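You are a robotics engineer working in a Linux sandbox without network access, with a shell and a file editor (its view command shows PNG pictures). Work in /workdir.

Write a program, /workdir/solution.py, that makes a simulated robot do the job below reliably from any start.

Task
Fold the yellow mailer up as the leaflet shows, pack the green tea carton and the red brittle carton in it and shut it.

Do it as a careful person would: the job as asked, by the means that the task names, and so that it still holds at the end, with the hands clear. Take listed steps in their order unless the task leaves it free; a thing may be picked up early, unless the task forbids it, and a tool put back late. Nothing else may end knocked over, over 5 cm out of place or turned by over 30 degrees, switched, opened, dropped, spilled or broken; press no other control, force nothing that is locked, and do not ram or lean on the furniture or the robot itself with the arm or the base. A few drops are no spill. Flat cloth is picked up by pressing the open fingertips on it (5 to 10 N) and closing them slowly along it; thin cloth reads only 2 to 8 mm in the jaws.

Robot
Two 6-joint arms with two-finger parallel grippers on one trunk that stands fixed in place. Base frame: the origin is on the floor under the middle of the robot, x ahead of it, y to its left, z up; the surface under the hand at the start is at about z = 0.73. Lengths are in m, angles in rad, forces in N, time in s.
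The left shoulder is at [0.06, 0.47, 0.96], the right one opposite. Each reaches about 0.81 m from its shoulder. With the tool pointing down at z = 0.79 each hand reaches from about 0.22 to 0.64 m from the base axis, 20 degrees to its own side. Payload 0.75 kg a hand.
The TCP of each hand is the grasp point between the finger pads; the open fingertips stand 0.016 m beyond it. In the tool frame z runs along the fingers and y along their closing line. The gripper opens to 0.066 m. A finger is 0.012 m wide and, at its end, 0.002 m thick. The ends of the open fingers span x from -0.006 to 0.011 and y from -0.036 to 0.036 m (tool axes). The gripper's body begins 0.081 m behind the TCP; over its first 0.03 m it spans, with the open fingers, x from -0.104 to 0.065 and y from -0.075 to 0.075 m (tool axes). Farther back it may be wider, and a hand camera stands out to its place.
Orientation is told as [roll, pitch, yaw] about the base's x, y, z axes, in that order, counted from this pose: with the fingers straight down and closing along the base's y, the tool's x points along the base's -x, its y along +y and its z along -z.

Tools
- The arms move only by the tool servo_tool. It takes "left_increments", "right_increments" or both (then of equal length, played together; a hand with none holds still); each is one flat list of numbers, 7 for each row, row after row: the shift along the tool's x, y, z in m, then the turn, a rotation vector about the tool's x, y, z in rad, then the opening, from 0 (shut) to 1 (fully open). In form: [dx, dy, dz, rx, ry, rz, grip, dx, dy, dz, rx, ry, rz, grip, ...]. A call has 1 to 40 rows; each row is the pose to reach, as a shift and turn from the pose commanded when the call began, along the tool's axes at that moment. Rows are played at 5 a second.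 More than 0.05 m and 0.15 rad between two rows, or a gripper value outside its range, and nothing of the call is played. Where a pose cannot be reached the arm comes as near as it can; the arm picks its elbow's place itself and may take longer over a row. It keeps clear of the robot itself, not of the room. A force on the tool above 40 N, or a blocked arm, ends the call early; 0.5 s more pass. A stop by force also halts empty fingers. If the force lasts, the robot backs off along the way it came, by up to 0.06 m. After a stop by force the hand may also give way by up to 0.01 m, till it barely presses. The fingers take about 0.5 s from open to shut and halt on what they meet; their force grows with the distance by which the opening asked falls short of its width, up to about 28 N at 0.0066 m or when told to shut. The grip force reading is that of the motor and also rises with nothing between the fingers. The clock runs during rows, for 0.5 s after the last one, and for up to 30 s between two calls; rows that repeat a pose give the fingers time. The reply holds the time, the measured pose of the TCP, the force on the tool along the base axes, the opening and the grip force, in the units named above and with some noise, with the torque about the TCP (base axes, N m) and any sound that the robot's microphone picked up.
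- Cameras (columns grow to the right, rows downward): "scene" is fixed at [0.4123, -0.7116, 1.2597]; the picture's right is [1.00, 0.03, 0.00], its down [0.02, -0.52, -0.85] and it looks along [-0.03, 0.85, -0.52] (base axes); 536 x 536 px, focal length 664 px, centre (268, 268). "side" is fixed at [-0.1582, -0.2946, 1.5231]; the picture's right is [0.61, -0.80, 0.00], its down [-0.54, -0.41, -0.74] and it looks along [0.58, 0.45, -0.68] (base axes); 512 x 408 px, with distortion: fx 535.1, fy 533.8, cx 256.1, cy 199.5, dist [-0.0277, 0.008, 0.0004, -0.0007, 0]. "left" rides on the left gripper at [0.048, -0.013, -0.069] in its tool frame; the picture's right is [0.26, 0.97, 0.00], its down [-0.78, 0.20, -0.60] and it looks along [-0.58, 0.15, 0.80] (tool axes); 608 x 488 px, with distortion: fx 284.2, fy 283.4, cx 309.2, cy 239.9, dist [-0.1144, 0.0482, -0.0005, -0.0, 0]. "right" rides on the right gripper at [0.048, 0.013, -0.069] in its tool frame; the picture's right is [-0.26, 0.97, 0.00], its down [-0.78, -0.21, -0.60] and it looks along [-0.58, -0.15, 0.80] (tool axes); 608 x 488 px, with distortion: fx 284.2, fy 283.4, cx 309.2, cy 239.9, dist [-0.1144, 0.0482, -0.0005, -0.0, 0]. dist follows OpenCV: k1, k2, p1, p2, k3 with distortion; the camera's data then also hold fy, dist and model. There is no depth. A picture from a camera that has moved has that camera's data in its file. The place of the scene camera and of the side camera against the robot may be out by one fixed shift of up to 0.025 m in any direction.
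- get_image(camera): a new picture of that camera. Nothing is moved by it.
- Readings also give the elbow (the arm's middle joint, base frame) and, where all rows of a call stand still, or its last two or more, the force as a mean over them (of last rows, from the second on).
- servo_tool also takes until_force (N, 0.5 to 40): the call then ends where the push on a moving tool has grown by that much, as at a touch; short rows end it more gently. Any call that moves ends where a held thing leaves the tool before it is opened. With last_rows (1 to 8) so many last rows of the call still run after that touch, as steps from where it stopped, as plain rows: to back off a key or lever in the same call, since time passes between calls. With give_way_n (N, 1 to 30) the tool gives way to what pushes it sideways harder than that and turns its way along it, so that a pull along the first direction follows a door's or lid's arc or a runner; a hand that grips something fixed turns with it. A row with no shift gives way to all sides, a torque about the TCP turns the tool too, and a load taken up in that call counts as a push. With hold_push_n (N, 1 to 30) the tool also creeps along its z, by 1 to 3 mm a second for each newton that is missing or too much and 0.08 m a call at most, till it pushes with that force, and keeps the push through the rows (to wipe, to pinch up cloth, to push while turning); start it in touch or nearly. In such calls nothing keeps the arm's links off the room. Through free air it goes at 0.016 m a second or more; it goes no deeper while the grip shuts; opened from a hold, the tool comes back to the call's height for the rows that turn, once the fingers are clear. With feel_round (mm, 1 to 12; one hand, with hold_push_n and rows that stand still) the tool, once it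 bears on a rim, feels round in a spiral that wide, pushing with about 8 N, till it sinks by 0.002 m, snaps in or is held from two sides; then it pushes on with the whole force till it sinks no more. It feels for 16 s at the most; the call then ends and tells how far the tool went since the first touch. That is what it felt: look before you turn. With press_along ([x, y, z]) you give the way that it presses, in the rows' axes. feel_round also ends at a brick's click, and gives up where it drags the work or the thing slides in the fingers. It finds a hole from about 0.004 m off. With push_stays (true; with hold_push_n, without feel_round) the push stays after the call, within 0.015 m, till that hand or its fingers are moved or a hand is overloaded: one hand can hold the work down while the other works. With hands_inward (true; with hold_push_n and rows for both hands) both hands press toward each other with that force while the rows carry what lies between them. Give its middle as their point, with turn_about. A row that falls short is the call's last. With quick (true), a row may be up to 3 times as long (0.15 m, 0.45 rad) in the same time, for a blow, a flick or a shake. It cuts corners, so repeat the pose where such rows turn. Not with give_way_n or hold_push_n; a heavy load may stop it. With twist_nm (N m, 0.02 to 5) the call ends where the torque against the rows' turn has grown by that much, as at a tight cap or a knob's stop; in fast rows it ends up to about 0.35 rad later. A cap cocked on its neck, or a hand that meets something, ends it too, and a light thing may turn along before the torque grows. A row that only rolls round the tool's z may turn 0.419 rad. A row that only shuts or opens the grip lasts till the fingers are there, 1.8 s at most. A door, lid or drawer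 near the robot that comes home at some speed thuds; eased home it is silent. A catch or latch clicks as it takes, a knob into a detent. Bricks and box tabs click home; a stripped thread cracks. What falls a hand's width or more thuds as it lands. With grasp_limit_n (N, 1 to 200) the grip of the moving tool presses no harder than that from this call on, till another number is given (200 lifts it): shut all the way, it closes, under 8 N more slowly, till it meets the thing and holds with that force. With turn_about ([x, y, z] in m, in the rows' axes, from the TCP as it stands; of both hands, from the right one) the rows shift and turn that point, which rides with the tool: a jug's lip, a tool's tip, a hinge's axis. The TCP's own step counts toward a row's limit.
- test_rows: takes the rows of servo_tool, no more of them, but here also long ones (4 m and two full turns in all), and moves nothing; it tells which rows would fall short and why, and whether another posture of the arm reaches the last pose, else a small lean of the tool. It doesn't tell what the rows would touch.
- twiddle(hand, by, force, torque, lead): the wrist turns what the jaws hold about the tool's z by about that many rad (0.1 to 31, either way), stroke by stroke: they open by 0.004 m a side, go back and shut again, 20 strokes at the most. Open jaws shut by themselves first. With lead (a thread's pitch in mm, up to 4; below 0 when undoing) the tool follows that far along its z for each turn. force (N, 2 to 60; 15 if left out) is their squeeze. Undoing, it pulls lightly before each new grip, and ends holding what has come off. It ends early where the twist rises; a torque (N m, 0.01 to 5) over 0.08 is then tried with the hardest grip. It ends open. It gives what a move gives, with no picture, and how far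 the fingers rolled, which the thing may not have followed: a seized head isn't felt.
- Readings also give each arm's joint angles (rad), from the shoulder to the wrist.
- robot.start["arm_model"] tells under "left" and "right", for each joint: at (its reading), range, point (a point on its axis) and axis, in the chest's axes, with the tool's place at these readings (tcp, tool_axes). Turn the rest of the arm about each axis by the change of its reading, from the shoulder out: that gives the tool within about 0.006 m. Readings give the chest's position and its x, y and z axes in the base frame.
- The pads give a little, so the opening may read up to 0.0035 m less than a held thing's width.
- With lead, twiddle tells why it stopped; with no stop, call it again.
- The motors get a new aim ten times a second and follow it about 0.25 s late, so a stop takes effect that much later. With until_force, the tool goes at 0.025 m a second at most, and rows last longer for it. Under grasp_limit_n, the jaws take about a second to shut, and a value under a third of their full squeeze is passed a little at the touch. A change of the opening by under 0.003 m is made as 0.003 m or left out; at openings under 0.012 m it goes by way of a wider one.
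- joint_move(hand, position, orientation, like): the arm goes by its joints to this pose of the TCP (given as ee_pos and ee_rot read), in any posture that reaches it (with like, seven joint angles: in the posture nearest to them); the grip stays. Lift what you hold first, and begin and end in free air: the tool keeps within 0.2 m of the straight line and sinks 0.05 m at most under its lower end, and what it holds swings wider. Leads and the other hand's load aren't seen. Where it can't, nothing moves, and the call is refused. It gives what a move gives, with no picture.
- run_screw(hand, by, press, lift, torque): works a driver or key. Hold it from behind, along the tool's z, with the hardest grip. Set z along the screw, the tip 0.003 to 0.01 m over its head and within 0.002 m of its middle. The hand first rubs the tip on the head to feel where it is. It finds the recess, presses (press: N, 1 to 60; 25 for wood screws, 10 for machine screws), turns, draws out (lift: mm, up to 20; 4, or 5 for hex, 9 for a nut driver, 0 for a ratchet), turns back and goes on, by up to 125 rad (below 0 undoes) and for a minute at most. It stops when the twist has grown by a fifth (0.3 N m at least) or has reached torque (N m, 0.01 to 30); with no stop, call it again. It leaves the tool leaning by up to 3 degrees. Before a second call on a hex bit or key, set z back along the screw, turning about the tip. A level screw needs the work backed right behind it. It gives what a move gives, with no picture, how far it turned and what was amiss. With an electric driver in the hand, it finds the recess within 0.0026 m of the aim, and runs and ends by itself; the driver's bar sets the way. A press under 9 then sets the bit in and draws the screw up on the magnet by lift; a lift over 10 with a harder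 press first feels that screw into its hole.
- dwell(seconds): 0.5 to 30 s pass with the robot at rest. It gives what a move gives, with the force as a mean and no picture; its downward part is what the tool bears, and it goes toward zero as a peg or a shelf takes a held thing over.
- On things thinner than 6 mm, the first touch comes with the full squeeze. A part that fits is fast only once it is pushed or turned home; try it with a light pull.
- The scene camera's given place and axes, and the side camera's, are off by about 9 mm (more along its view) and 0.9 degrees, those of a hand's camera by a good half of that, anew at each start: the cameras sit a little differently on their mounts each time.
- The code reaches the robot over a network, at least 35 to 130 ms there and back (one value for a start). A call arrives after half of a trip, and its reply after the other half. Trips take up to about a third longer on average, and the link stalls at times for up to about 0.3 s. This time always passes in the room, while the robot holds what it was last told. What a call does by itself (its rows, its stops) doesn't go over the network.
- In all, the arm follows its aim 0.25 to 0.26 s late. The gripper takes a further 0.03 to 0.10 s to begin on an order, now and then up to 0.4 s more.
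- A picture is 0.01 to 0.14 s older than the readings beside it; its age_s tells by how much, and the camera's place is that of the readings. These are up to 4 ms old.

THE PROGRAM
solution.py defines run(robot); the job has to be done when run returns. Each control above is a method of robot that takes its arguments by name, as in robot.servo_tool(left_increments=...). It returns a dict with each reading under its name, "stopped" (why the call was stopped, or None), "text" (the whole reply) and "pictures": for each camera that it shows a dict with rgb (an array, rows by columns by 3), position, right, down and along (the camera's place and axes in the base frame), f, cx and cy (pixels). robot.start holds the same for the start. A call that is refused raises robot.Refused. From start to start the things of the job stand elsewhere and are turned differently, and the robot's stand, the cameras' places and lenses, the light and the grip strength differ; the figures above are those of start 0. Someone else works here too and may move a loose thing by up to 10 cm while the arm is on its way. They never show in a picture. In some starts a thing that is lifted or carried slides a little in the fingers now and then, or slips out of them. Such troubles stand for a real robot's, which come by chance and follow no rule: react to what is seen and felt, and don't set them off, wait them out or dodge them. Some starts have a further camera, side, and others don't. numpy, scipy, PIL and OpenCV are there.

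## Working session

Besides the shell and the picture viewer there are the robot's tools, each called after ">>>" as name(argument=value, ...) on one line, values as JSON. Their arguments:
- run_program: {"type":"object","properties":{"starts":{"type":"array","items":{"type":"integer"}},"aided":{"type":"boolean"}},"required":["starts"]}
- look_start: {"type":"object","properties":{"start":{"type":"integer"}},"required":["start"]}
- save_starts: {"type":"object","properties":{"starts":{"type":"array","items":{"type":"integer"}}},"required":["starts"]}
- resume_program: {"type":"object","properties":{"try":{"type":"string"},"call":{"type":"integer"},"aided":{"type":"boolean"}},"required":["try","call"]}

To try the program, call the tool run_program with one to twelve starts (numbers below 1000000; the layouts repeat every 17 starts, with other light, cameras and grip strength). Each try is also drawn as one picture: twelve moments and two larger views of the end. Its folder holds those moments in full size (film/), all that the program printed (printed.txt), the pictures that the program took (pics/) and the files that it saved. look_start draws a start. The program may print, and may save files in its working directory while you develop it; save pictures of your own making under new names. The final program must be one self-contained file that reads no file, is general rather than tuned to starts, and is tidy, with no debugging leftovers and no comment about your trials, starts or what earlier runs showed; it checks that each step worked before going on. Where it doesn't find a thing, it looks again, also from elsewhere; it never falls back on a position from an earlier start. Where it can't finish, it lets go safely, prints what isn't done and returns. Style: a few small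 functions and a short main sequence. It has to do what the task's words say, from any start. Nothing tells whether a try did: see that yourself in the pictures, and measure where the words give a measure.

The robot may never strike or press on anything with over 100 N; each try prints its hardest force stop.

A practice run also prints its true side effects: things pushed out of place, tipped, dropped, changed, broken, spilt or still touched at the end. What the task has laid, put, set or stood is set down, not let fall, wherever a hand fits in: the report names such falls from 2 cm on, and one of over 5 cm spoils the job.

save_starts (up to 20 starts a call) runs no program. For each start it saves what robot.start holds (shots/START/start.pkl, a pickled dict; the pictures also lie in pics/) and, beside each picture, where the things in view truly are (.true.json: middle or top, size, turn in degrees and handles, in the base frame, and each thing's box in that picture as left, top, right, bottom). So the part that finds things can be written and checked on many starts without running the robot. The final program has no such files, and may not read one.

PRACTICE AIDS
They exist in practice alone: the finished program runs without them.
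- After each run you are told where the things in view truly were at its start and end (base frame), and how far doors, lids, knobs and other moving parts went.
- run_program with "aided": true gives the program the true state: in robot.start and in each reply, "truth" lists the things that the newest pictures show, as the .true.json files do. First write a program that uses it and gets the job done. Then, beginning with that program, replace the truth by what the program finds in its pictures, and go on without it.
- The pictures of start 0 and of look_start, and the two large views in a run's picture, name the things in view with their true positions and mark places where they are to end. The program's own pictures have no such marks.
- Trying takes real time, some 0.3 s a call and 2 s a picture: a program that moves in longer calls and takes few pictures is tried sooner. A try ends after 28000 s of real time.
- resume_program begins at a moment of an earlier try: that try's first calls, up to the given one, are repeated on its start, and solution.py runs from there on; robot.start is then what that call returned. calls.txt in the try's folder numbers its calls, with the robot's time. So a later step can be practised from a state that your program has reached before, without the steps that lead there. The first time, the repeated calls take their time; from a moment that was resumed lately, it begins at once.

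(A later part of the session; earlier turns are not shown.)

>>> resume_program(try="038_start9", call=146, aided=true)

```text
start 9: the program ran to its end; ended at 338 s after 25 calls; force stops 0; side effects: gift box back is still touched; picture: runs/039_start9/film.png
truly, at the start (base frame, m): yellow mailer middle [0.336, 0.109, 0.731], turned -79.0 degrees; green tea carton middle [0.443, 0.508, 0.739], turned 117.0 degrees; yellow mailer inside top [0.34, 0.11, 0.733], turned -79.0 degrees; red brittle carton middle [0.402, -0.184, 0.738], turned 43.0 degrees; yellow mailer right front ear middle [0.272, -0.02, 0.731], turned to -0.0 degrees (shut 90.0, open 0.0); yellow mailer right outer wall middle [0.361, -0.014, 0.731], turned to -0.0 degrees (shut 90.0, open 0.0); yellow mailer front wall middle [0.249, 0.093, 0.731], turned to 0.0 degrees (shut 90.0, open 0.0); yellow mailer right wall top middle [0.367, -0.049, 0.731], turned to 0.0 degrees (shut 90.0, open 0.0); yellow mailer right inner wall middle [0.374, -0.084, 0.731], turned to 0.0 degrees (shut 90.0, open 0.0); yellow mailer right back ear middle [0.444, 0.013, 0.731], turned to 0.0 degrees (shut 90.0, open 0.0); yellow mailer back wall middle [0.424, 0.127, 0.731], turned to -0.0 degrees (shut 90.0, open 0.0); yellow mailer left front ear middle [0.228, 0.206, 0.731], turned to -0.0 degrees (shut 90.0, open 0.0); yellow mailer left inner wall middle [0.299, 0.303, 0.731], turned to 0.0 degrees (shut 90.0, open 0.0); yellow mailer left outer wall middle [0.312, 0.233, 0.731], turned to -0.0 degrees (shut 90.0, open 0.0); yellow mailer left wall top middle [0.305, 0.268, 0.731], turned to 0.0 degrees (shut 90.0, open 0.0); yellow mailer right lid wing middle [0.53, 0.039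, 0.731], turned to 0.0 degrees (shut 90.0, open 0.0)
truly, at the end (base frame, m): yellow mailer middle [0.367, 0.118, 0.732], turned -91.0 degrees; green tea carton middle [0.443, 0.508, 0.739], turned 117.0 degrees; yellow mailer inside top [0.371, 0.118, 0.733], turned -91.0 degrees; red brittle carton middle [0.557, -0.129, 0.738], turned 0.0 degrees; yellow mailer right back ear middle [0.422, 0.002, 0.763], turned to -1.0 degrees (shut 90.0, open 0.0); yellow mailer right lid wing middle [0.426, 0.011, 0.851], turned to 0.0 degrees (shut 90.0, open 0.0); yellow mailer left inner wall middle [0.369, 0.222, 0.804], turned to 46.5 degrees (shut 90.0, open 0.0); yellow mailer back wall middle [0.425, 0.117, 0.764], turned to 87.2 degrees (shut 90.0, open 0.0); yellow mailer left wall top middle [0.37, 0.251, 0.786], turned to 54.3 degrees (shut 90.0, open 0.0); yellow mailer right outer wall middle [0.364, -0.008, 0.732], turned to 0.4 degrees (shut 90.0, open 0.0); yellow mailer left front ear middle [0.336, 0.21, 0.764], turned to 88.6 degrees (shut 90.0, open 0.0); yellow mailer left lid wing middle [0.431, 0.223, 0.852], turned to 1.3 degrees (shut 90.0, open 0.0); yellow mailer lid middle [0.429, 0.117, 0.851], turned to 0.3 degrees (shut 90.0, open 0.0); yellow mailer left outer wall middle [0.37, 0.232, 0.757], turned to 51.2 degrees (shut 90.0, open 0.0); yellow mailer right wall top middle [0.363, -0.043, 0.732], turned to 1.2 degrees (shut 90.0, open 0.0); yellow mailer left back ear middle [0.402, 0.208, 0.764], turned to 88.8 degrees (shut 90.0, open 0.0)
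truly, parts that move: yellow mailer right front ear turns from 90 (shut) to 0 (open) degrees: -0 at the start, -39.2 to 1.3 on the way, -17 at the end; yellow mailer right outer wall turns from 90 (shut) to 0 (open) degrees: -0 at the start, -0 to 3.1 on the way, 0.4 at the end; yellow mailer front wall turns from 90 (shut) to 0 (open) degrees: 0 at the start, 0 to 149.8 on the way, 86.7 at the end; yellow mailer right wall top turns from 90 (shut) to 0 (open) degrees: 0 at the start, -0.5 to 2.4 on the way, 1.2 at the end; yellow mailer right inner wall turns from 90 (shut) to 0 (open) degrees: 0 at the start, 0 to 1.8 on the way, 1.3 at the end; yellow mailer right back ear turns from 90 (shut) to 0 (open) degrees: 0 at the start, -8.2 to 0 on the way, -1 at the end; yellow mailer back wall turns from 90 (shut) to 0 (open) degrees: -0 at the start, -0 to 140.2 on the way, 87.2 at the end; yellow mailer left front ear turns from 90 (shut) to 0 (open) degrees: -0 at the start, -39.2 to 152.7 on the way, 88.6 at the end
```

```bash
cd /workdir; cat runs/039_start9/log.txt | cut -c1-250
```

```text
151   SEE 175 0.63 377,118,-2 moved 0,0,0 vs 3,-2,0 FW 87(90) LWT 5(10) LIW 5(1) RFE -17
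152 t314 back held err -2,1,0 w2 F 8,6,4 | 371,118 -2 | FW 87 BW 87 LFE? 89 LBE? 92 LOW? 47 LWT 10 RFE -17
153 t320 upright err 1,6,-1 w65 F -3,8,2 | 370,117 -1 | LOW 90 LWT 20 LIW 7.4
154 t322    .0 err 3,7,0 w65 F -4,7,4 | 369,116 -1 | LFE 91 LWT 51 LIW 11
155 t324    .3 err 3,3,2 w66 F 1,2,4 | 369,116 -1 | LWT 86
156 t325    .6 err 2,0,4 w50 F 1,0,6 | 369,116 -1 | LWT 98 LIW 32
157 t326    .9 err 2,-3,5 w44 F 1,-4,4 | 368,116 -1 | LIW 39
157 t326 down err 2,-3,5 w44 F 1,-4,4 | 368,116 -1 | 
158 t327    .0 err 2,-4,4 w28 F 6,-7,-3 | 369,117 -1 | LBE 90 LIW 58
159 t329    .3 err 2,-8,5 w19 F 4,-9,0 | 369,117 -1 | LWT 89 LIW 75
160 t330    .6 err 3,-8,6 w18 F -1,0,1 | 369,118 -2 | LWT 86 LIW 80
161 t331    .9 err 2,-8,6 w18 F 0,0,-1 | 369,118 -2 | 
161 t331 squeeze err 2,-8,6 w18 F 0,0,-1 | 369,118 -2 | 
162 t332    .0 err 2,-7,5 w18 F 3,-3,17 | 368,118 -2 | LIW 82
163 t333    .3 err 2,-7,5 w18 F 1,-2,7 | 368,118 -2 | 
164 t334    .6 err 2,-7,5 w17 F 1,0,0 | 368,118 -2 | LWT 83 LIW 84
164 t334 seated err 2,-7,5 w17 F 1,0,0 | 368,118 -2 | 
165 t336 open err 2,-6,5 w26 F 0,1,0 | 368,118 -2 | LIW 80
166 t337 out err 3,0,2 w26 F 5,-5,-4 | 367,118 -1 | LFE 89 LOW 51 LWT 54 LIW 46
170   SEE 96 0.62 371,116,-1 moved -6,-2,1 vs 4,-2,0 BW 87 LOW 100(51) LWT 88(54) LIW 88(46)
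STATE left_done at call 170
171 t337 peek  | 367,118 -1 | 
```

```bash
cd /workdir && ls && wc -l p/*.py && cat p/a_geom.py p/b_arm.py
```

```text
__pycache__
an1.py
an2.py
an3.py
an4.py
an5.py
an6.py
an7.py
an8.py
clear.py
fits.pkl
flat.py
geo.py
last
lib.py
mk
mkp
mont.py
p
pics
rep.py
runs
shots
sim.py
solution.py
src
start0
t1.py
t2.py
t3.py
t4.py
t5.py
t6.py
t7.py
v
  125 p/a_geom.py
  140 p/b_arm.py
  283 p/c_see.py
  140 p/d_cell.py
   87 p/dev.py
  248 p/f_fold.py
  103 p/g_pack.py
   24 p/x1.py
   22 p/x10.py
   21 p/x11.py
   35 p/x12.py
   52 p/x13.py
    7 p/x14.py
   28 p/x15.py
   17 p/x16.py
   17 p/x2.py
   22 p/x3.py
   31 p/x4.py
   20 p/x5.py
   36 p/x6.py
   32 p/x7.py
    7 p/x8.py
    9 p/x9.py
 1506 total
"""Folds the yellow mailer, packs the two cartons in it and shuts it.

The mailer's frame has its origin under the middle of the floor panel, x toward the lid and y to
the left. Places on the mailer are given in mm and degrees for its left half and mirrored for the right.
"""
import re
from collections import namedtuple
from contextlib import suppress
from itertools import product

import cv2
import numpy as np
from scipy.optimize import least_squares
from scipy.spatial.transform import Rotation

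TABLE = 0.73
BOARD = 2.6
OPENING = 0.066
SIDES = {'left': 1, 'right': -1}
OTHER = {'left': 'right', 'right': 'left'}


class Trouble(Exception):
    """A step did not work out."""


# ---------------------------------------------------------------- geometry

def exp(vector):
    return cv2.Rodrigues(np.asarray(vector, float))[0]


def log(matrix):
    return Rotation.from_matrix(matrix).as_rotvec()


def pose(place=(0, 0, 0), turn=np.eye(3)):
    result = np.eye(4)
    result[:3, :3], result[:3, 3] = turn, place
    return result


def inv(frame):
    return pose(-frame[:3, :3].T @ frame[:3, 3], frame[:3, :3].T)


def apply(frame, points):
    return np.asarray(points) @ frame[:3, :3].T + frame[:3, 3]


def gap(a, b):
    """Shift and turn that lead from pose b to pose a."""
    return np.r_[a[:3, 3] - b[:3, 3], log(a[:3, :3] @ b[:3, :3].T)]


def moved(frame, change):
    return pose(frame[:3, 3] + change[:3], exp(change[3:]) @ frame[:3, :3])


def unit(vectors):
    return vectors / (np.linalg.norm(vectors, axis=-1, keepdims=True) + 1e-12)


def about(axis, degrees, point=(0, 0, 0)):
    """The turn about an axis through a point (mm)."""
    turn, point = exp(np.radians(degrees) * np.asarray(axis)), np.asarray(point) / 1000
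    return pose(point - turn @ point, turn)


def on_table(x, y, degrees):
    return pose([x, y, TABLE], exp([0, 0, np.radians(degrees)]))


def heading(frame):
    return np.degrees(np.arctan2(frame[1, 0], frame[0, 0]))


# ---------------------------------------------------------------- the mailer

Panel = namedtuple('Panel', 'parent hinge axis outline')


def both_halves(half):
    return half + [(x, -y) for x, y in reversed(half)]


def make_panels():
    panels = {
        'floor': Panel(None, None, None, both_halves([(-56.5, 93.2), (56.5, 93.2)])),
        'front wall': Panel('floor', (-56.5, 0), (0, 1, 0), both_halves(
            [(-110.5, 0.1), (-112, 5.3), (-115.8, 9.1), (-121, 10.5), (-121, 90), (-56.5, 90)])),
        'back wall': Panel('floor', (56.5, 0), (0, -1, 0), both_halves([(56.5, 90), (121.5, 90)])),
        'lid': Panel('back wall', (121.5, 0), (0, -1, 0), both_halves([(121.5, 82), (231.4, 82)])),
        'tuck flap': Panel('lid', (231.4, 0), (0, -1, 0), both_halves(
            [(231.4, 77.5), (269, 77.5), (279.5, 74.7), (287.2, 67), (290, 56.5)]))}
    ear = [(60, 90), (60, 138), (63, 142), (104, 142), (117, 117), (119, 90)]
    inner = [(-53.8, 165), (-51, 228.4), (-40, 228.4), (-38.5, 231), (-21, 231), (-19.5, 228.4)]
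    inner += [(-x, y) for x, y in reversed(inner)]
    for side, sign in SIDES.items():
        for name, parent, outline in (
                ('front ear', 'front wall', [(-x, y) for x, y in reversed(ear)]),
                ('back ear', 'back wall', ear),
                ('outer wall', 'floor', [(-57.5, 93.2), (-57.5, 158.3), (57.5, 158.3), (57.5, 93.2)]),
                ('wall top', side + ' outer wall', [(-53.8, 158.3), (-53.8, 165), (53.8, 165), (53.8, 158.3)]),
                ('inner wall', side + ' wall top', inner),
                ('lid wing', 'lid', [(124.6, 82), (127.5, 95), (134.6, 108), (147.8, 122), (170, 138),
                                     (205, 138), (224, 82)])):
            outline = [(x, sign * y) for x, y in outline][::sign]
            panels[f'{side} {name}'] = Panel(parent, (0, outline[0][1]), (sign, 0, 0), outline)
    return panels


PANELS = make_panels()
CREASES = list(PANELS)[1:]


def panel_frames(place, angles):
    """For each panel, the frame that takes points of the flat blank to where they are now."""
    frames = {'floor': place}
    for name in CREASES:
        parent, hinge, axis, _ = PANELS[name]
        frames[name] = frames[parent] @ about(axis, angles.get(name, 0), (*hinge, BOARD / 2))
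    return frames


# ---------------------------------------------------------------- the arms

JOINTS = [0, 1, 3, 4, 5, 6]
STIFFNESS = np.array([100, 265, 227, 40, 80, 20.])
PLAY = np.array([.006, .011, .007, .003, .002, .004])
SAG = np.array([0, -.007, .002, 0, 0, 0])
POINTING_DOWN = np.diag([-1., 1., -1.])

Key = namedtuple('Key', 'pose grip push step')


def camera_pose(picture):
    axes = np.array([picture['right'], picture['down'], picture['along']]).T
    return pose(picture['position'], Rotation.from_matrix(axes).as_matrix())


class Arm:
    """One arm's kinematics, its calibration and what it was last told."""

    def __init__(self, start, side):
        model, chest = start['arm_model'][side], np.array(start['chest position'])
        self.side = side
        self.home = np.array(model['at'])[JOINTS]
        self.limits = np.array(model['range'])[JOINTS].T + [[0.02], [-0.02]]
        self.points = np.array(model['point'])[JOINTS] + chest
        self.axes = unit(np.array(model['axis'])[JOINTS])
        self.tool = pose(model['tcp'] + chest, Rotation.from_matrix(np.array(model['tool_axes']).T).as_matrix())
        self.offsets = np.zeros(6)
        self.grip = min(1., start[side + '_width'] / OPENING)
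        self.read(start)
        self.restart()
        self.mount = inv(self.reading) @ camera_pose(start['pictures'][side])

    def read(self, reply):
        turn = Rotation.from_euler('xyz', reply[self.side + '_ee_rot']).as_matrix() @ POINTING_DOWN
        self.reading = pose(reply[self.side + '_ee_pos'], turn)
        self.joints = self.solve(self.reading, np.array(reply[self.side + '_joint angles'])[JOINTS], 0.1)[0]
        self.width = reply[self.side + '_width']

    def restart(self):
        """Takes the measured pose as the commanded one."""
        self.command, self.goal = self.reading, self.joints + self.offsets
        self.lead, self.push = np.zeros(6), np.zeros(3)

    def chain(self, joints):
        """The tool's pose and the Jacobian."""
        frame, points, axes = np.eye(4), [], []
        for point, axis, angle in zip(self.points, self.axes, joints - self.home):
            points.append(apply(frame, point))
            axes.append(frame[:3, :3] @ axis)
            turn = exp(axis * angle)
            frame = frame @ pose(point - turn @ point, turn)
        frame = frame @ self.tool
        return frame, np.r_[np.cross(axes, frame[:3, 3] - points).T, np.transpose(axes)]

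    def forward(self, joints):
        return self.chain(joints)[0]

    def solve(self, target, joints, slack=0.):
        """The joints for a pose, near the given ones, and whether they reach it."""
        for _ in range(50):
            frame, jacobian = self.chain(joints)
            miss = gap(target, frame)
            if np.abs(miss).max() < 1e-5:
                return joints, True
            change = np.linalg.solve(jacobian.T @ jacobian + 1e-5 * np.eye(6), jacobian.T @ miss)
            joints = joints + change * min(1, 0.3 / np.abs(change).max())
            joints = np.clip(joints, self.limits[0] - slack, self.limits[1] + slack)
        return joints, False

    def posture(self, target):
        """Joints for a pose with the wrist bent down, whatever the present ones are."""
        for swing, roll in product((0, SIDES[self.side] * 1.2), (0, 2, -2)):
            joints, reached = self.solve(target, np.array([0.9, 0.5, 1.2, swing, 1.2, roll]))
            if reached and abs(joints[3]) < 2.2 and joints[4] > -0.3:
                return joints
        raise Trouble(f'the {self.side} hand cannot reach {target[:3, 3].round(3)}')

    def where(self):
        return self.forward(self.joints + self.offsets)

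    def route(self, keys):
        """Rows (joints, grip, push) through the keys: straight, or by the joints for a key with no step."""
        rows, joints, grip, push = [], self.goal, self.grip, self.push
        for key in keys:
            begin = self.forward(joints)
            if key.step is None:
                way = [joints, self.posture(key.pose)]
            else:
                way, change = [joints], gap(key.pose, begin)
                sizes = np.linalg.norm([change[:3] / key.step, change[3:] / 0.12, (key.push - push) / 8], axis=1)
                count = max(1, int(np.ceil(sizes.max())))
                for part in np.outer(np.arange(1, count + 1) / count, change):
                    reached, found = self.solve(moved(begin, part), way[-1])
                    if not found:
                        raise Trouble(f'the {self.side} hand cannot reach {key.pose[:3, 3].round(3)}')
                    way.append(reached)
            way = [row for a, b in zip(way, way[1:]) for row in self.between(a, b)]
            for part, row in zip(np.arange(1, len(way) + 1) / len(way), way):
                rows.append((row, grip + part * (key.grip - grip), push + part * (key.push - push)))
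            joints, grip, push = rows[-1]
        return rows

    def between(self, a, b):
        """Evenly spaced joints from a to b, close enough for the rows' limits."""
        for count in range(max(1, int(np.abs(b - a).max() / 0.2)), 200):
            way = np.linspace(a, b, count + 1)
            poses = [self.forward(joints) for joints in way]
            steps = np.array([gap(p, q) for p, q in zip(poses, poses[1:])])
            if np.linalg.norm(steps[:, :3], axis=1).max() < 0.038 and np.linalg.norm(steps[:, 3:], axis=1).max() < 0.125:
                break
        return list(way[1:])

    def rejoin(self, rows):
        return [(joints, *rows[0][1:]) for joints in self.between(self.goal, rows[0][0])] + rows[1:]

    def increments(self, rows):
        """The rows as servo_tool takes them, led on for the joints' friction, their sag and the push."""
        numbers, origin = [], inv(self.command)
        for joints, self.grip, self.push in rows:
            self.lead = np.clip(self.lead + 3 * (joints - self.goal), -PLAY, PLAY)
            self.goal = joints
            strain = self.chain(joints)[1][:3].T @ self.push / STIFFNESS
            self.command = self.forward(joints - self.offsets + self.lead + SAG + strain)
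            step = origin @ self.command
            numbers += [*step[:3, 3], *log(step[:3, :3]), np.clip(self.grip, 0, 1)]
        return [float(number) for number in numbers]


def key(side, frame, tip, toward, lean, spin=0, grip=0., finger=0, push=(0, 0, 0), step=12):
    """A pose of the hand with a fingertip at a place (mm) in a frame; mirrored for the right side.

    The fingers point down, leaning toward an azimuth. With spin 0 or 180 the jaws lie in the plane of
    the lean, and finger is 1 for the lower tip, -1 for the upper one and 0 for the middle between them.
    """
    mirror = np.diag([1, SIDES[side], 1])
    turn = (about((0, 0, 1), toward - 90) @ about((1, 0, 0), lean))[:3, :3] @ POINTING_DOWN @ exp([0, 0, np.radians(spin)])
    point = np.array([0.003, -finger * np.cos(np.radians(spin)) * (grip * OPENING / 2 + 0.0005), 0.016])
    local = pose(mirror @ (np.array(tip) / 1000 - turn @ point), mirror @ turn @ mirror)
    return Key(frame @ local, grip, frame[:3, :3] @ mirror @ push, step and step / 1000)
```

```bash
cd /workdir && cat p/d_cell.py p/f_fold.py
```

```text
# ---------------------------------------------------------------- the cell

class Cell:
    """The robot and what is known of the mailer."""

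    def __init__(self, robot):
        self.robot, self.reply = robot, robot.start
        self.arms = {side: Arm(robot.start, side) for side in SIDES}
        self.place, self.angles = None, dict.fromkeys(CREASES, 0.)
        self.fixed = {name: camera_pose(picture) for name, picture in robot.start['pictures'].items() if name not in SIDES}

    def view(self, camera, doubt=(0.002, 0.005)):
        picture = self.robot.get_image(camera=camera)['pictures'][camera]
        frame = self.fixed[camera] if camera in self.fixed else self.arms[camera].where() @ self.arms[camera].mount
        return View(picture, frame, doubt)

    def frames(self, **changes):
        return panel_frames(self.place, {**self.angles, **changes})

    def move(self, carrying=False, options=None, **keys):
        """Takes one hand or both through their keys."""
        routes = {side: self.arms[side].route(way) for side, way in keys.items()}
        while any(routes.values()):
            count = min(40, max(map(len, routes.values())))
            rows = {side: (route + route[-1:] * count)[:count] for side, route in routes.items() if route}
            numbers = {side + '_increments': self.arms[side].increments(rows[side]) for side in rows}
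            self.reply = self.robot.servo_tool(**numbers, **(options or {}))
            for arm in self.arms.values():
                arm.read(self.reply)
            stop = self.reply['stopped']
            if 'out of reach' in self.reply['text']: print('OUT OF REACH')
            if stop:
                for arm in self.arms.values():
                    arm.restart()
                if carrying or 'left the tool' not in stop:
                    raise Trouble(stop)
                count = int(re.search(r'row (\d+)', self.reply['text']).group(1))
            routes = {side: routes[side][count:] for side in rows}
            if stop:
                routes = {side: self.arms[side].rejoin(route or rows[side][-1:]) for side, route in routes.items()}


# ---------------------------------------------------------------- calibration

FLAT = dict.fromkeys(CREASES, 0.)
RIGID = np.full(6 + len(CREASES), 1e-6)
NARROWING = (0.02, 0.014, 0.01, 0.006, 0.004, 0.0025, 0.0015, 0.0015)
CALIBRATION_POSES = (((0.02, 0.14, 0.19), -80, 25, 180), ((0, 0.13, 0.09), -90, 35, 115), ((0.04, 0.14, 0.08), -85, 45, -130),
                     ((-0.01, 0.15, 0.11), -140, 20, -155), ((0.06, 0.14, 0.07), -100, 62, -100), ((0.02, 0.15, 0.11), -75, 18, 140))
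Sighting = namedtuple('Sighting', 'side joints camera weights')


def place_camera(view, place, search):
    """The pose of a view's camera in the frame of the flat blank, and the weights of its errors."""
    starts = [place] + ([seek([view], FLAT)] if search else [])
    best = max((fit([view], start, FLAT, RIGID, NARROWING) for start in starts), key=lambda found: found.score)
    if best.score < 15 or best.share < 0.5:
        raise Trouble('the flat mailer is not seen clearly')
    spread = np.linalg.inv(best.information[-6:, -6:]) + np.diag(np.repeat([0.0004, 0.002], 3) ** 2)
    return inv(best.place) @ best.cameras[0], np.linalg.cholesky(np.linalg.inv(spread)).T


def adjust_arms(cell, sightings, mounts, place):
    """Finds the joint offsets, the camera mounts and the blank's place that explain the sightings."""
    spread = np.r_[np.tile([.015, .015, .015, .05, .04, .05, .004, .004, .009, .008, .008, .008], 2), .03, .03, .05]

    def misses(scaled):
        values = scaled * spread
        for (side, arm), own in zip(cell.arms.items(), values[:24].reshape(2, 12)):
            arm.offsets, arm.mount = own[:6], mounts[side] @ pose(own[6:9], exp(own[9:]))
        cell.place = moved(place, np.r_[values[24:26], 0, 0, 0, values[26]])
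        return np.concatenate([scaled] + [
            weights @ gap(cell.arms[side].forward(joints + cell.arms[side].offsets) @ cell.arms[side].mount, cell.place @ camera)
            for side, joints, camera, weights in sightings])
    before = {side: arm.offsets for side, arm in cell.arms.items()}
    left_over = misses(least_squares(misses, np.zeros(len(spread)), loss='soft_l1', f_scale=2).x)[len(spread):]
    for side, arm in cell.arms.items():
        arm.goal = arm.goal + arm.offsets - before[side]
    return np.sqrt(np.mean(left_over.reshape(-1, 6) ** 2, axis=1))


def calibrate(cell):
    """Looks at the flat blank from several poses to learn where the hands truly are. Gives the views."""
    mounts = {side: arm.mount for side, arm in cell.arms.items()}
    place = cell.place = seek([cell.view(camera) for camera in (*cell.fixed, *SIDES)], FLAT)
    middle = pose([np.clip(place[0, 3], 0.32, 0.36), np.clip(place[1, 3], 0.08, 0.13), TABLE])
    sightings, views = [], []
    for number, (tip, *posture) in enumerate(CALIBRATION_POSES):
        cell.move(**{side: [key(side, middle, np.array(tip) * 1000, *posture, grip=1, step=None)] for side in SIDES})
        for side, arm in cell.arms.items():
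            view = cell.view(side, (0.012, 0.05) if number < 2 else (0.005, 0.02))
            try:
                sightings.append(Sighting(side, arm.joints, *place_camera(view, cell.place, number < 2)))
                views.append(view)
            except Trouble:
                print('no sighting', number, side); continue
        misfit = adjust_arms(cell, sightings, mounts, place)
    print('misfit', misfit.round(1))
    for name in list(cell.fixed):
        try:
            cell.fixed[name] = cell.place @ place_camera(cell.view(name, (0.015, 0.015)), cell.place, True)[0]
        except Trouble:
            del cell.fixed[name]; print('dropped', name)
    for view, sighting in zip(views, sightings):
        view.frame = cell.place @ sighting.camera
    return views


# ---------------------------------------------------------------- keeping track of the mailer

def recognise(views, place, angles, loose):
    """Fits the mailer to the views; the loose creases may have any angle."""
    doubt = np.r_[0.02, 0.02, 0.0005, 0.003, 0.003, 0.1, np.radians([1 + min(5, abs(angles[name]) / 3) for name in CREASES])]
    found = fit(views, place, angles, doubt, NARROWING, loose)
    if found.share < 0.6:
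        starts = [seek(views, angles)]
        found = max([found] + [fit(views, start, angles, doubt, NARROWING, loose) for start in starts], key=lambda one: one.score)
    if not loose:
        return found
    angles = dict(found.angles)
    for number, crease in enumerate(loose):
        def support(degrees):
            frames = panel_frames(found.place, {**angles, crease: degrees})
            known = {name: frames[name] for name in NAMES if not set(lineage(name)) & set(loose[number + 1:])}
            return rate(views, found.cameras, known, 0.004)[0]
        angles[crease] = max(range(-12, 121, 4), key=support)
        doubt[6 + CREASES.index(crease)] = 0.1
    return fit(views, found.place, angles, doubt, NARROWING[3:])


def survey(cell, side, *loose):
    """Looks where the mailer is, as this side's hand sees it above all, and how its creases are bent."""
    views = [cell.view(side, (0.001, 0.004)), cell.view(OTHER[side], (0.0025, 0.006))]
    views += [cell.view(name, (0.003, 0.001)) for name in cell.fixed]
    found = recognise(views, cell.place, cell.angles, loose); logged(cell, views, loose, found)
    if found.score < 15:
        raise Trouble('the mailer is not seen clearly')
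    cell.place, cell.angles = on_table(*found.place[:2, 3], heading(found.place)), found.angles


# ---------------------------------------------------------------- folding

UP = np.array([0., 0., 1.])
SPRING_BACK = 25


def swung(panel, point, angles):
    """Where a point of the flat blank (mm) lies in the mailer's frame at these crease angles."""
    return apply(panel_frames(np.eye(4), angles)[panel], np.array(point) / 1000) * 1000


def away(cell, side, distance=0.06):
    """Keys that ease a hand's push and draw it straight back along its fingers."""
    arm = cell.arms[side]
    here = arm.forward(arm.goal)
    return [Key(here @ pose((0, 0, -back)), arm.grip, np.zeros(3), 0.03) for back in (0, distance)]


def press(cell, side, x, y, toward, lean, spin, grip=0., force=22):
    """Keys that hold the blank down with the fingertips."""
    def at(height, **more):
        return key(side, cell.place, (x, y + (height - BOARD) * np.tan(np.radians(lean)) / 2, height), toward, lean, spin, grip, **more)
    return [at(90, step=None), at(12, step=30), at(BOARD, step=5), at(BOARD, push=-UP * force)]


def drag(cell, target):
    """Slides the blank over the table under the fingertips of both hands."""
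    here = cell.place

    def tip(side, place, height):
        spots = [np.array([x, SIDES[side] * y, height]) / 1000 for x, y in ((0, 130), (85, 120), (185, 115))]
        return apply(place, next(spot for spot in spots if apply(here, spot)[0] > max(0.275, here[0, 3] - 0.045)))

    def at(side, place, height, push=(0, 0, 0), step=12):
        return key(side, pose(tip(side, place, height)), (0, 0, 0), -90, 25 if side == 'left' else 42, 180, push=push, step=step)
    cell.move(**{side: [at(side, here, 90, step=None)] for side in SIDES})
    ways = {side: [at(side, here, 14, step=38), at(side, here, BOARD, step=4), at(side, here, BOARD, -UP * 7)] for side in SIDES}
    for side, way in ways.items():
        shift = (tip(side, target, 0) - tip(side, here, 0)) * (1, SIDES[side], 1)
        pull = 2.5 * shift / max(np.linalg.norm(shift), 0.01) - UP * 7
        for part in np.linspace(0, 1, 13)[1:]:
            change = part * gap(target, here)
            way.append(at(side, pose(here[:3, 3] + change[:3], exp(change[3:]) @ here[:3, :3]), BOARD, pull, 30))
        way += [way[-1], at(side, target, BOARD, -UP * 4), at(side, target, BOARD), at(side, target, 90, step=30)]
    cell.move(**ways)
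    cell.place = target
    survey(cell, 'left')


def pry(cell, flap, edge, toward, force, angle=48):
    """Bends a flat flap up by pushing on its cut edge with one left fingertip, along the flap."""
    out = -np.array([np.cos(np.radians(toward)), np.sin(np.radians(toward)), 0])
    edge = np.array([*edge, 0.])
    length = (edge - (*PANELS[flap].hinge, 0)) @ out
    hinge = edge - length * out

    def at(tip, push=(0, 0, 0), step=5, lean=4):
        return key('left', cell.place, tip, toward, lean, 180, 1, 1, push, step)

    def arc(degrees, share=1., beyond=1):
        along = out * np.cos(np.radians(degrees)) + UP * np.sin(np.radians(degrees))
        return at(hinge + along * (length + beyond), -along * force * share, 5 if beyond == 1 else 15, np.interp(degrees, (0, 50), (4, 12)))
    cell.move(left=[at(edge + out * 12 + UP * 70, step=None)])
    survey(cell, 'left')
    way = [at(edge + out * 12 + UP * 4, step=20), at(edge + out * 5, step=3), at(edge + out, -out * 2 - UP, 2), at(edge + out, -out * force - UP)]
    cell.move(left=way + [arc(degrees) for degrees in range(0, angle + 1, 4)]); say(cell, 'pried', 'left')
    cell.move(left=[arc(angle, 0.5), arc(angle, 0), arc(angle, 0, 30)])
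    survey(cell, 'left', flap)


def push_front_wall(cell, angle, wait):
    slope = np.array([np.sin(np.radians(16.5)), 0, -np.cos(np.radians(16.5))])

    def at(wall, shift=(0, 0, 0), force=0., step=12):
        hinge, along = np.array([-56.5, -15, 1]), np.array([-np.cos(np.radians(wall)), 0, np.sin(np.radians(wall))])
        tip = hinge + along * 64.5 + np.interp(wall, (50, 74), (9, 17)) * (slope if wall < 74 else -along) + shift
        frame = cell.place @ pose(tip / 1000) @ about((-1, 0, 0), np.interp(wall, (60, 110), (0, 15)))
        return key('left', frame, (0, 0, 0), 0, 12, 180, 1, 1, -along * force, step)
    now = cell.angles['front wall']
    way = [at(now, (-14, 0, 30), step=20), at(now, (-12, 0, 0)), at(now, step=4)]
    way += [at(wall, force=np.interp(wall, (40, 60), (3, 0)), step=7) for wall in np.linspace(now, 74, 9)]
    way += [at(wall) for wall in np.linspace(74, angle, 7)[1:]] + [at(angle)] * 5 * wait
    cell.move(left=way); say(cell, 'over', 'left')
    cell.move(left=[at(wall, step=20) for wall in np.linspace(angle, 74, 5)] + [at(74, (-5, 0, 55), step=25)])


def swing_lid(cell, angle, wait):
    def at(wall, y, lean, z=0., lid=None, step=14):
        angles = {'back wall': wall, 'lid': min(10, wall / 4) if lid is None else lid}
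        frame = cell.place @ pose(swung('lid', (160, y, z), angles) / 1000) @ about((0, -1, 0), min(1.2 * wall, 78))
        return key('left', frame, (0, 0, 0), -95, lean, 180, 1, 1, step=step)
    way = [at(0, 175, 55, 50, step=None), at(0, 152, 55, 3), at(0, 104, 55, 2.5, step=8), at(10, 92, 62, step=8), at(22, 80, 74), at(38, 70, 86)]
    way += [at(wall, 70, 88) for wall in np.linspace(38, angle, 8)[1:]] + [at(angle, 70, 88)] * 5 * wait
    cell.move(left=way); say(cell, 'swung', 'left')
    way = [at(wall, 70, 88, -10, 0, 25) for wall in np.linspace(angle, angle / 2, 4)]
    cell.move(left=way + [at(angle / 2, 175, 88, -15, 0, step=30)])


def behind_lid(cell, wall, gap=2., y=68, step=14):
    """A key with the shut left fingers behind the back wall."""
    tip = swung('back wall', (np.interp(wall, (90, 130), (144, 112)), y, -gap), {'back wall': wall})
    toward, lean = np.interp(wall, (60, 100), (-100, -117)), np.interp(wall, (100, 160), (82, 48))
    return key('left', cell.place, tip, toward, lean, -108, step=step)


def beside(cell, side, spin=180):
    return key(side, cell.place, (0, 180, 130), -90, 40, spin, step=None)


def reach_behind_lid(cell):
    now = cell.angles['back wall']
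    return [beside(cell, 'left', -140), behind_lid(cell, now + 10, 30, 200, step=None),
            behind_lid(cell, now, 18, 170, step=30), behind_lid(cell, now, 14, step=20)]


def crease_front_wall(cell, tilt, twist):
    """Holds the flat front wall down and lifts the rest by the left wing, so that the wall's crease takes a set.

    The wing, which was bent to get under the lid, is bent back meanwhile.
    """
    def at(tilt, wing, grip=0., y=100, step=14):
        frames = panel_frames(about((0, -1, 0), tilt, (*PANELS['front wall'].hinge, 0)), {**cell.angles, 'left lid wing': wing})
        return key('left', cell.place @ frames['left lid wing'], (178, y, BOARD / 2), -97, 90, 180, grip, step=step)
    now = cell.angles['left lid wing']
    cell.move(right=press(cell, 'right', -84, 60, -88, 45, -90, force=20))
    way = [beside(cell, 'left'), at(0, now, 1, 165, None), at(0, now, 1, step=20)] + [at(0, now, grip) for grip in (0.6, 0.3, 0, 0, 0)]
    way += [at(part * tilt, now * (1 - part)) for part in np.linspace(0, 1, 8)[1:]] + [at(tilt, -twist / 2)] + [at(tilt, -twist)] * 8
    cell.move(left=way); say(cell, 'tilted', 'left')
    way = [at(part * tilt, 0, step=22) for part in np.linspace(1, 0, 5)] + [at(0, 0, grip) for grip in (0.4, 0.8, 0.8)]
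    cell.move(left=way + [at(0, 0, 0.8, 165, 25), beside(cell, 'left')])
    cell.move(right=away(cell, 'right', 0.1))


def push_back_wall(cell, angle, wait):
    now = cell.angles['back wall']
    way = reach_behind_lid(cell) + [behind_lid(cell, wall) for wall in np.linspace(now, angle, 12)] + [behind_lid(cell, angle)] * 5 * wait
    cell.move(left=way); say(cell, 'over', 'left')
    way = [behind_lid(cell, wall, step=22) for wall in np.linspace(angle, angle / 2, 6)]
    cell.move(left=way + [behind_lid(cell, angle / 2, 12, 180, step=30), beside(cell, 'left')])


def pinch_front_wall(cell, side, height=0., grip=0., force=12., **more):
    return key(side, cell.place, (-56.5, 42, 42 + height), -90, 32, -90, grip, push=-UP * force, **more)


def take_front_wall(cell, side):
    return [pinch_front_wall(cell, side, 60, 0.7, 0, step=None), pinch_front_wall(cell, side, 0, 0.7, 0, step=20),
            *[pinch_front_wall(cell, side, 0, grip, 0) for grip in (0.3, 0, 0, 0)], pinch_front_wall(cell, side)]


def leave_front_wall(cell, side):
    return [pinch_front_wall(cell, side, 0, grip, 0) for grip in (0, 0.3, 0.6, 0.6)] + [pinch_front_wall(cell, side, 60, 0.6, 0, step=25)]


def pinch_back_wall(cell, side, wall, back=0., grip=0., force=0., **more):
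    frame = cell.place @ about((0, -1, 0), wall - 90, (56.5, 0, BOARD / 2))
    held = key(side, frame, (56.5, 74, 49), -90, 68, -90, grip, push=-UP * force, **more)
    return held._replace(pose=held.pose @ pose((0, 0, -back / 1000)))


def take_back_wall(cell, side):
    """Keys that pinch the back wall past its flat ear and stand it upright."""
    now = cell.angles['back wall']
    way = [pinch_back_wall(cell, side, now, 85, 0.8, step=None), pinch_back_wall(cell, side, now, 0, 0.8, step=20)]
    way += [pinch_back_wall(cell, side, now, 0, grip) for grip in (0.4, 0, 0, 0)]
    return way + [pinch_back_wall(cell, side, wall) for wall in np.linspace(now, 87, 4)] + [pinch_back_wall(cell, side, 87, force=12)]


def leave_back_wall(cell, side):
    return [pinch_back_wall(cell, side, 86, 0, grip) for grip in (0, 0.3, 0.7, 0.7)] + [pinch_back_wall(cell, side, 86, 85, 0.7, step=25)]


def push_ear(cell, side, end, angle, wait):
    wall, ear, sign = end + ' wall', f'left {end} ear', 1 if end == 'back' else -1
    height, lean, spin = (12, 53, 180) if end == 'back' else (22, 54, -110)

    def at(turn, z=0., step=10, shift=(0, 0, 0)):
        tip = swung(ear, (sign * (56.5 + height), 132, z), {wall: cell.angles[wall], ear: turn})
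        return key(side, cell.place, tip + shift, -90 + sign * np.interp(turn, (60, 150), (0, 14 if end == 'back' else 5)), lean, spin, step=step)
    now = cell.angles[f'{side} {end} ear']
    way = [at(now, -18, None, (0, 60, 70)), at(now, -18, 30, (0, 25, 0)), at(now, -18, 15)]
    way += [at(turn, np.interp(turn, (0, 90, 150), (-6, -1, -4))) for turn in np.linspace(now, angle, 11)[1:]]
    cell.move(**{side: way + way[-1:] * 5 * wait}); say(cell, 'ear over', side)
    way = [at(turn, -3, 18) for turn in np.linspace(angle, angle / 2, 5)]
    cell.move(**{side: way + [at(angle / 2, -3, 35, (0, 90, 60))]})


def chain_point(outer, top, reach, z=0.):
    angles = {'left outer wall': outer, 'left wall top': top / 2, 'left inner wall': top / 2}
    return swung('left inner wall', (0, 165 + reach, z), angles)


def raise_side(cell, side, wait):
    other, sign = OTHER[side], SIDES[side]

    def at(tip, step=14):
        return key(side, cell.place, tip + np.array([-12, 0, 0]), -90, 50, 180, 1, 1, step=step)

    def holding(degrees, aside, force=0):
        held = pinch_front_wall(cell, other, force=force)
        change = pose((0, -sign * aside / 1000, degrees / 1000)) @ about((sign, 0, 0), degrees, (0, -sign * 93, 0))
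        return held._replace(pose=cell.place @ change @ inv(cell.place) @ held.pose, step=0.007)
    cell.move(**{other: [holding(0, 0), holding(6, 0), holding(6, 40)], side: [at((0, 208, 70), None)]})
    cell.move(**{side: [at((0, 208, 4)), at((0, 192, 4), 10)]}); say(cell, 'lifted', side)
    cell.move(**{other: [holding(6, 0), holding(0, 0), holding(0, 0, 12)]}); say(cell, 'down', side)
    way = [at(chain_point(outer, np.interp(outer, (0, 90), (10, 30)), 24)) for outer in np.linspace(0, 90, 10)]
    way += [at(chain_point(92, 45, 22))] * 5 * wait
    cell.move(**{side: way}); say(cell, 'up', side)
    rest = chain_point(45, 15, 22, -12)
    cell.move(**{side: [at(chain_point(70, 30, 22), 20), at(rest, 20), at(rest + (0, 75, 25), 25)]})


def roll_side(cell, side):
    """Rolls the raised side over the ears with one finger, backs it with the other and squeezes its tabs home."""
    def jaws(tip, grip=1., step=9):
        frame = cell.place @ pose(np.array([-7, SIDES[side] * tip[1], tip[2]]) / 1000) @ about((0, -1, 0), 25)
        return key(side, frame, (0, 0, 0), -90, 0, 180, grip, -1, step=step)

    way = [jaws((0, 205, 130), step=None), jaws((0, 215, 55), step=25), jaws((0, 150, 68), step=14), jaws((0, 100, 82), step=12), jaws((0, 78, 88))]
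    cell.move(**{side: way}); say(cell, 'upright', side)
    way = []
    for turn in np.linspace(50, 140, 10):
        tip = chain_point(90, turn, np.interp(turn, (50, 90), (32, 50)), -1)
        way.append(jaws(tip, min(1, (np.interp(turn, (95, 125), (120, 97)) - tip[1]) / 66)))
    cell.move(**{side: way}); say(cell, 'down', side)
    cell.move(**{side: [jaws((0, 95 - max(66 * grip, 5), 28), grip) for grip in (0.55, 0.48, 0.41, 0.34, 0.27, 0.2, 0.1, 0, 0, 0)]}); say(cell, 'squeeze', side)
    cell.move(**{side: [jaws((0, 89.5, 28), 0)._replace(push=-UP * force) for force in (8, 16, 24, 24, 24, 12, 0)]}); say(cell, 'seated', side)
    cell.move(**{side: [jaws((0, 76, 28), 0.4)] * 4}); say(cell, 'open', side)
    cell.move(**{side: away(cell, side, 0.09)}); say(cell, 'out', side)


def bring(cell, target):
    """Drags the blank until it lies at the target."""
    for _ in range(4):
        drag(cell, target)
        miss = np.abs(gap(cell.place, target))
        if miss[:2].max() < 0.008 and miss[5] < 0.05:
            return
    raise Trouble('the mailer does not slide into place')


def slide_box(cell, side, target):
    """Slides the box, which the hand holds by its front wall, to the target."""
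    ease = pinch_front_wall(cell, side, force=0)
    cell.place = target
    cell.move(**{side: [ease, pinch_front_wall(cell, side, force=0)]})
```

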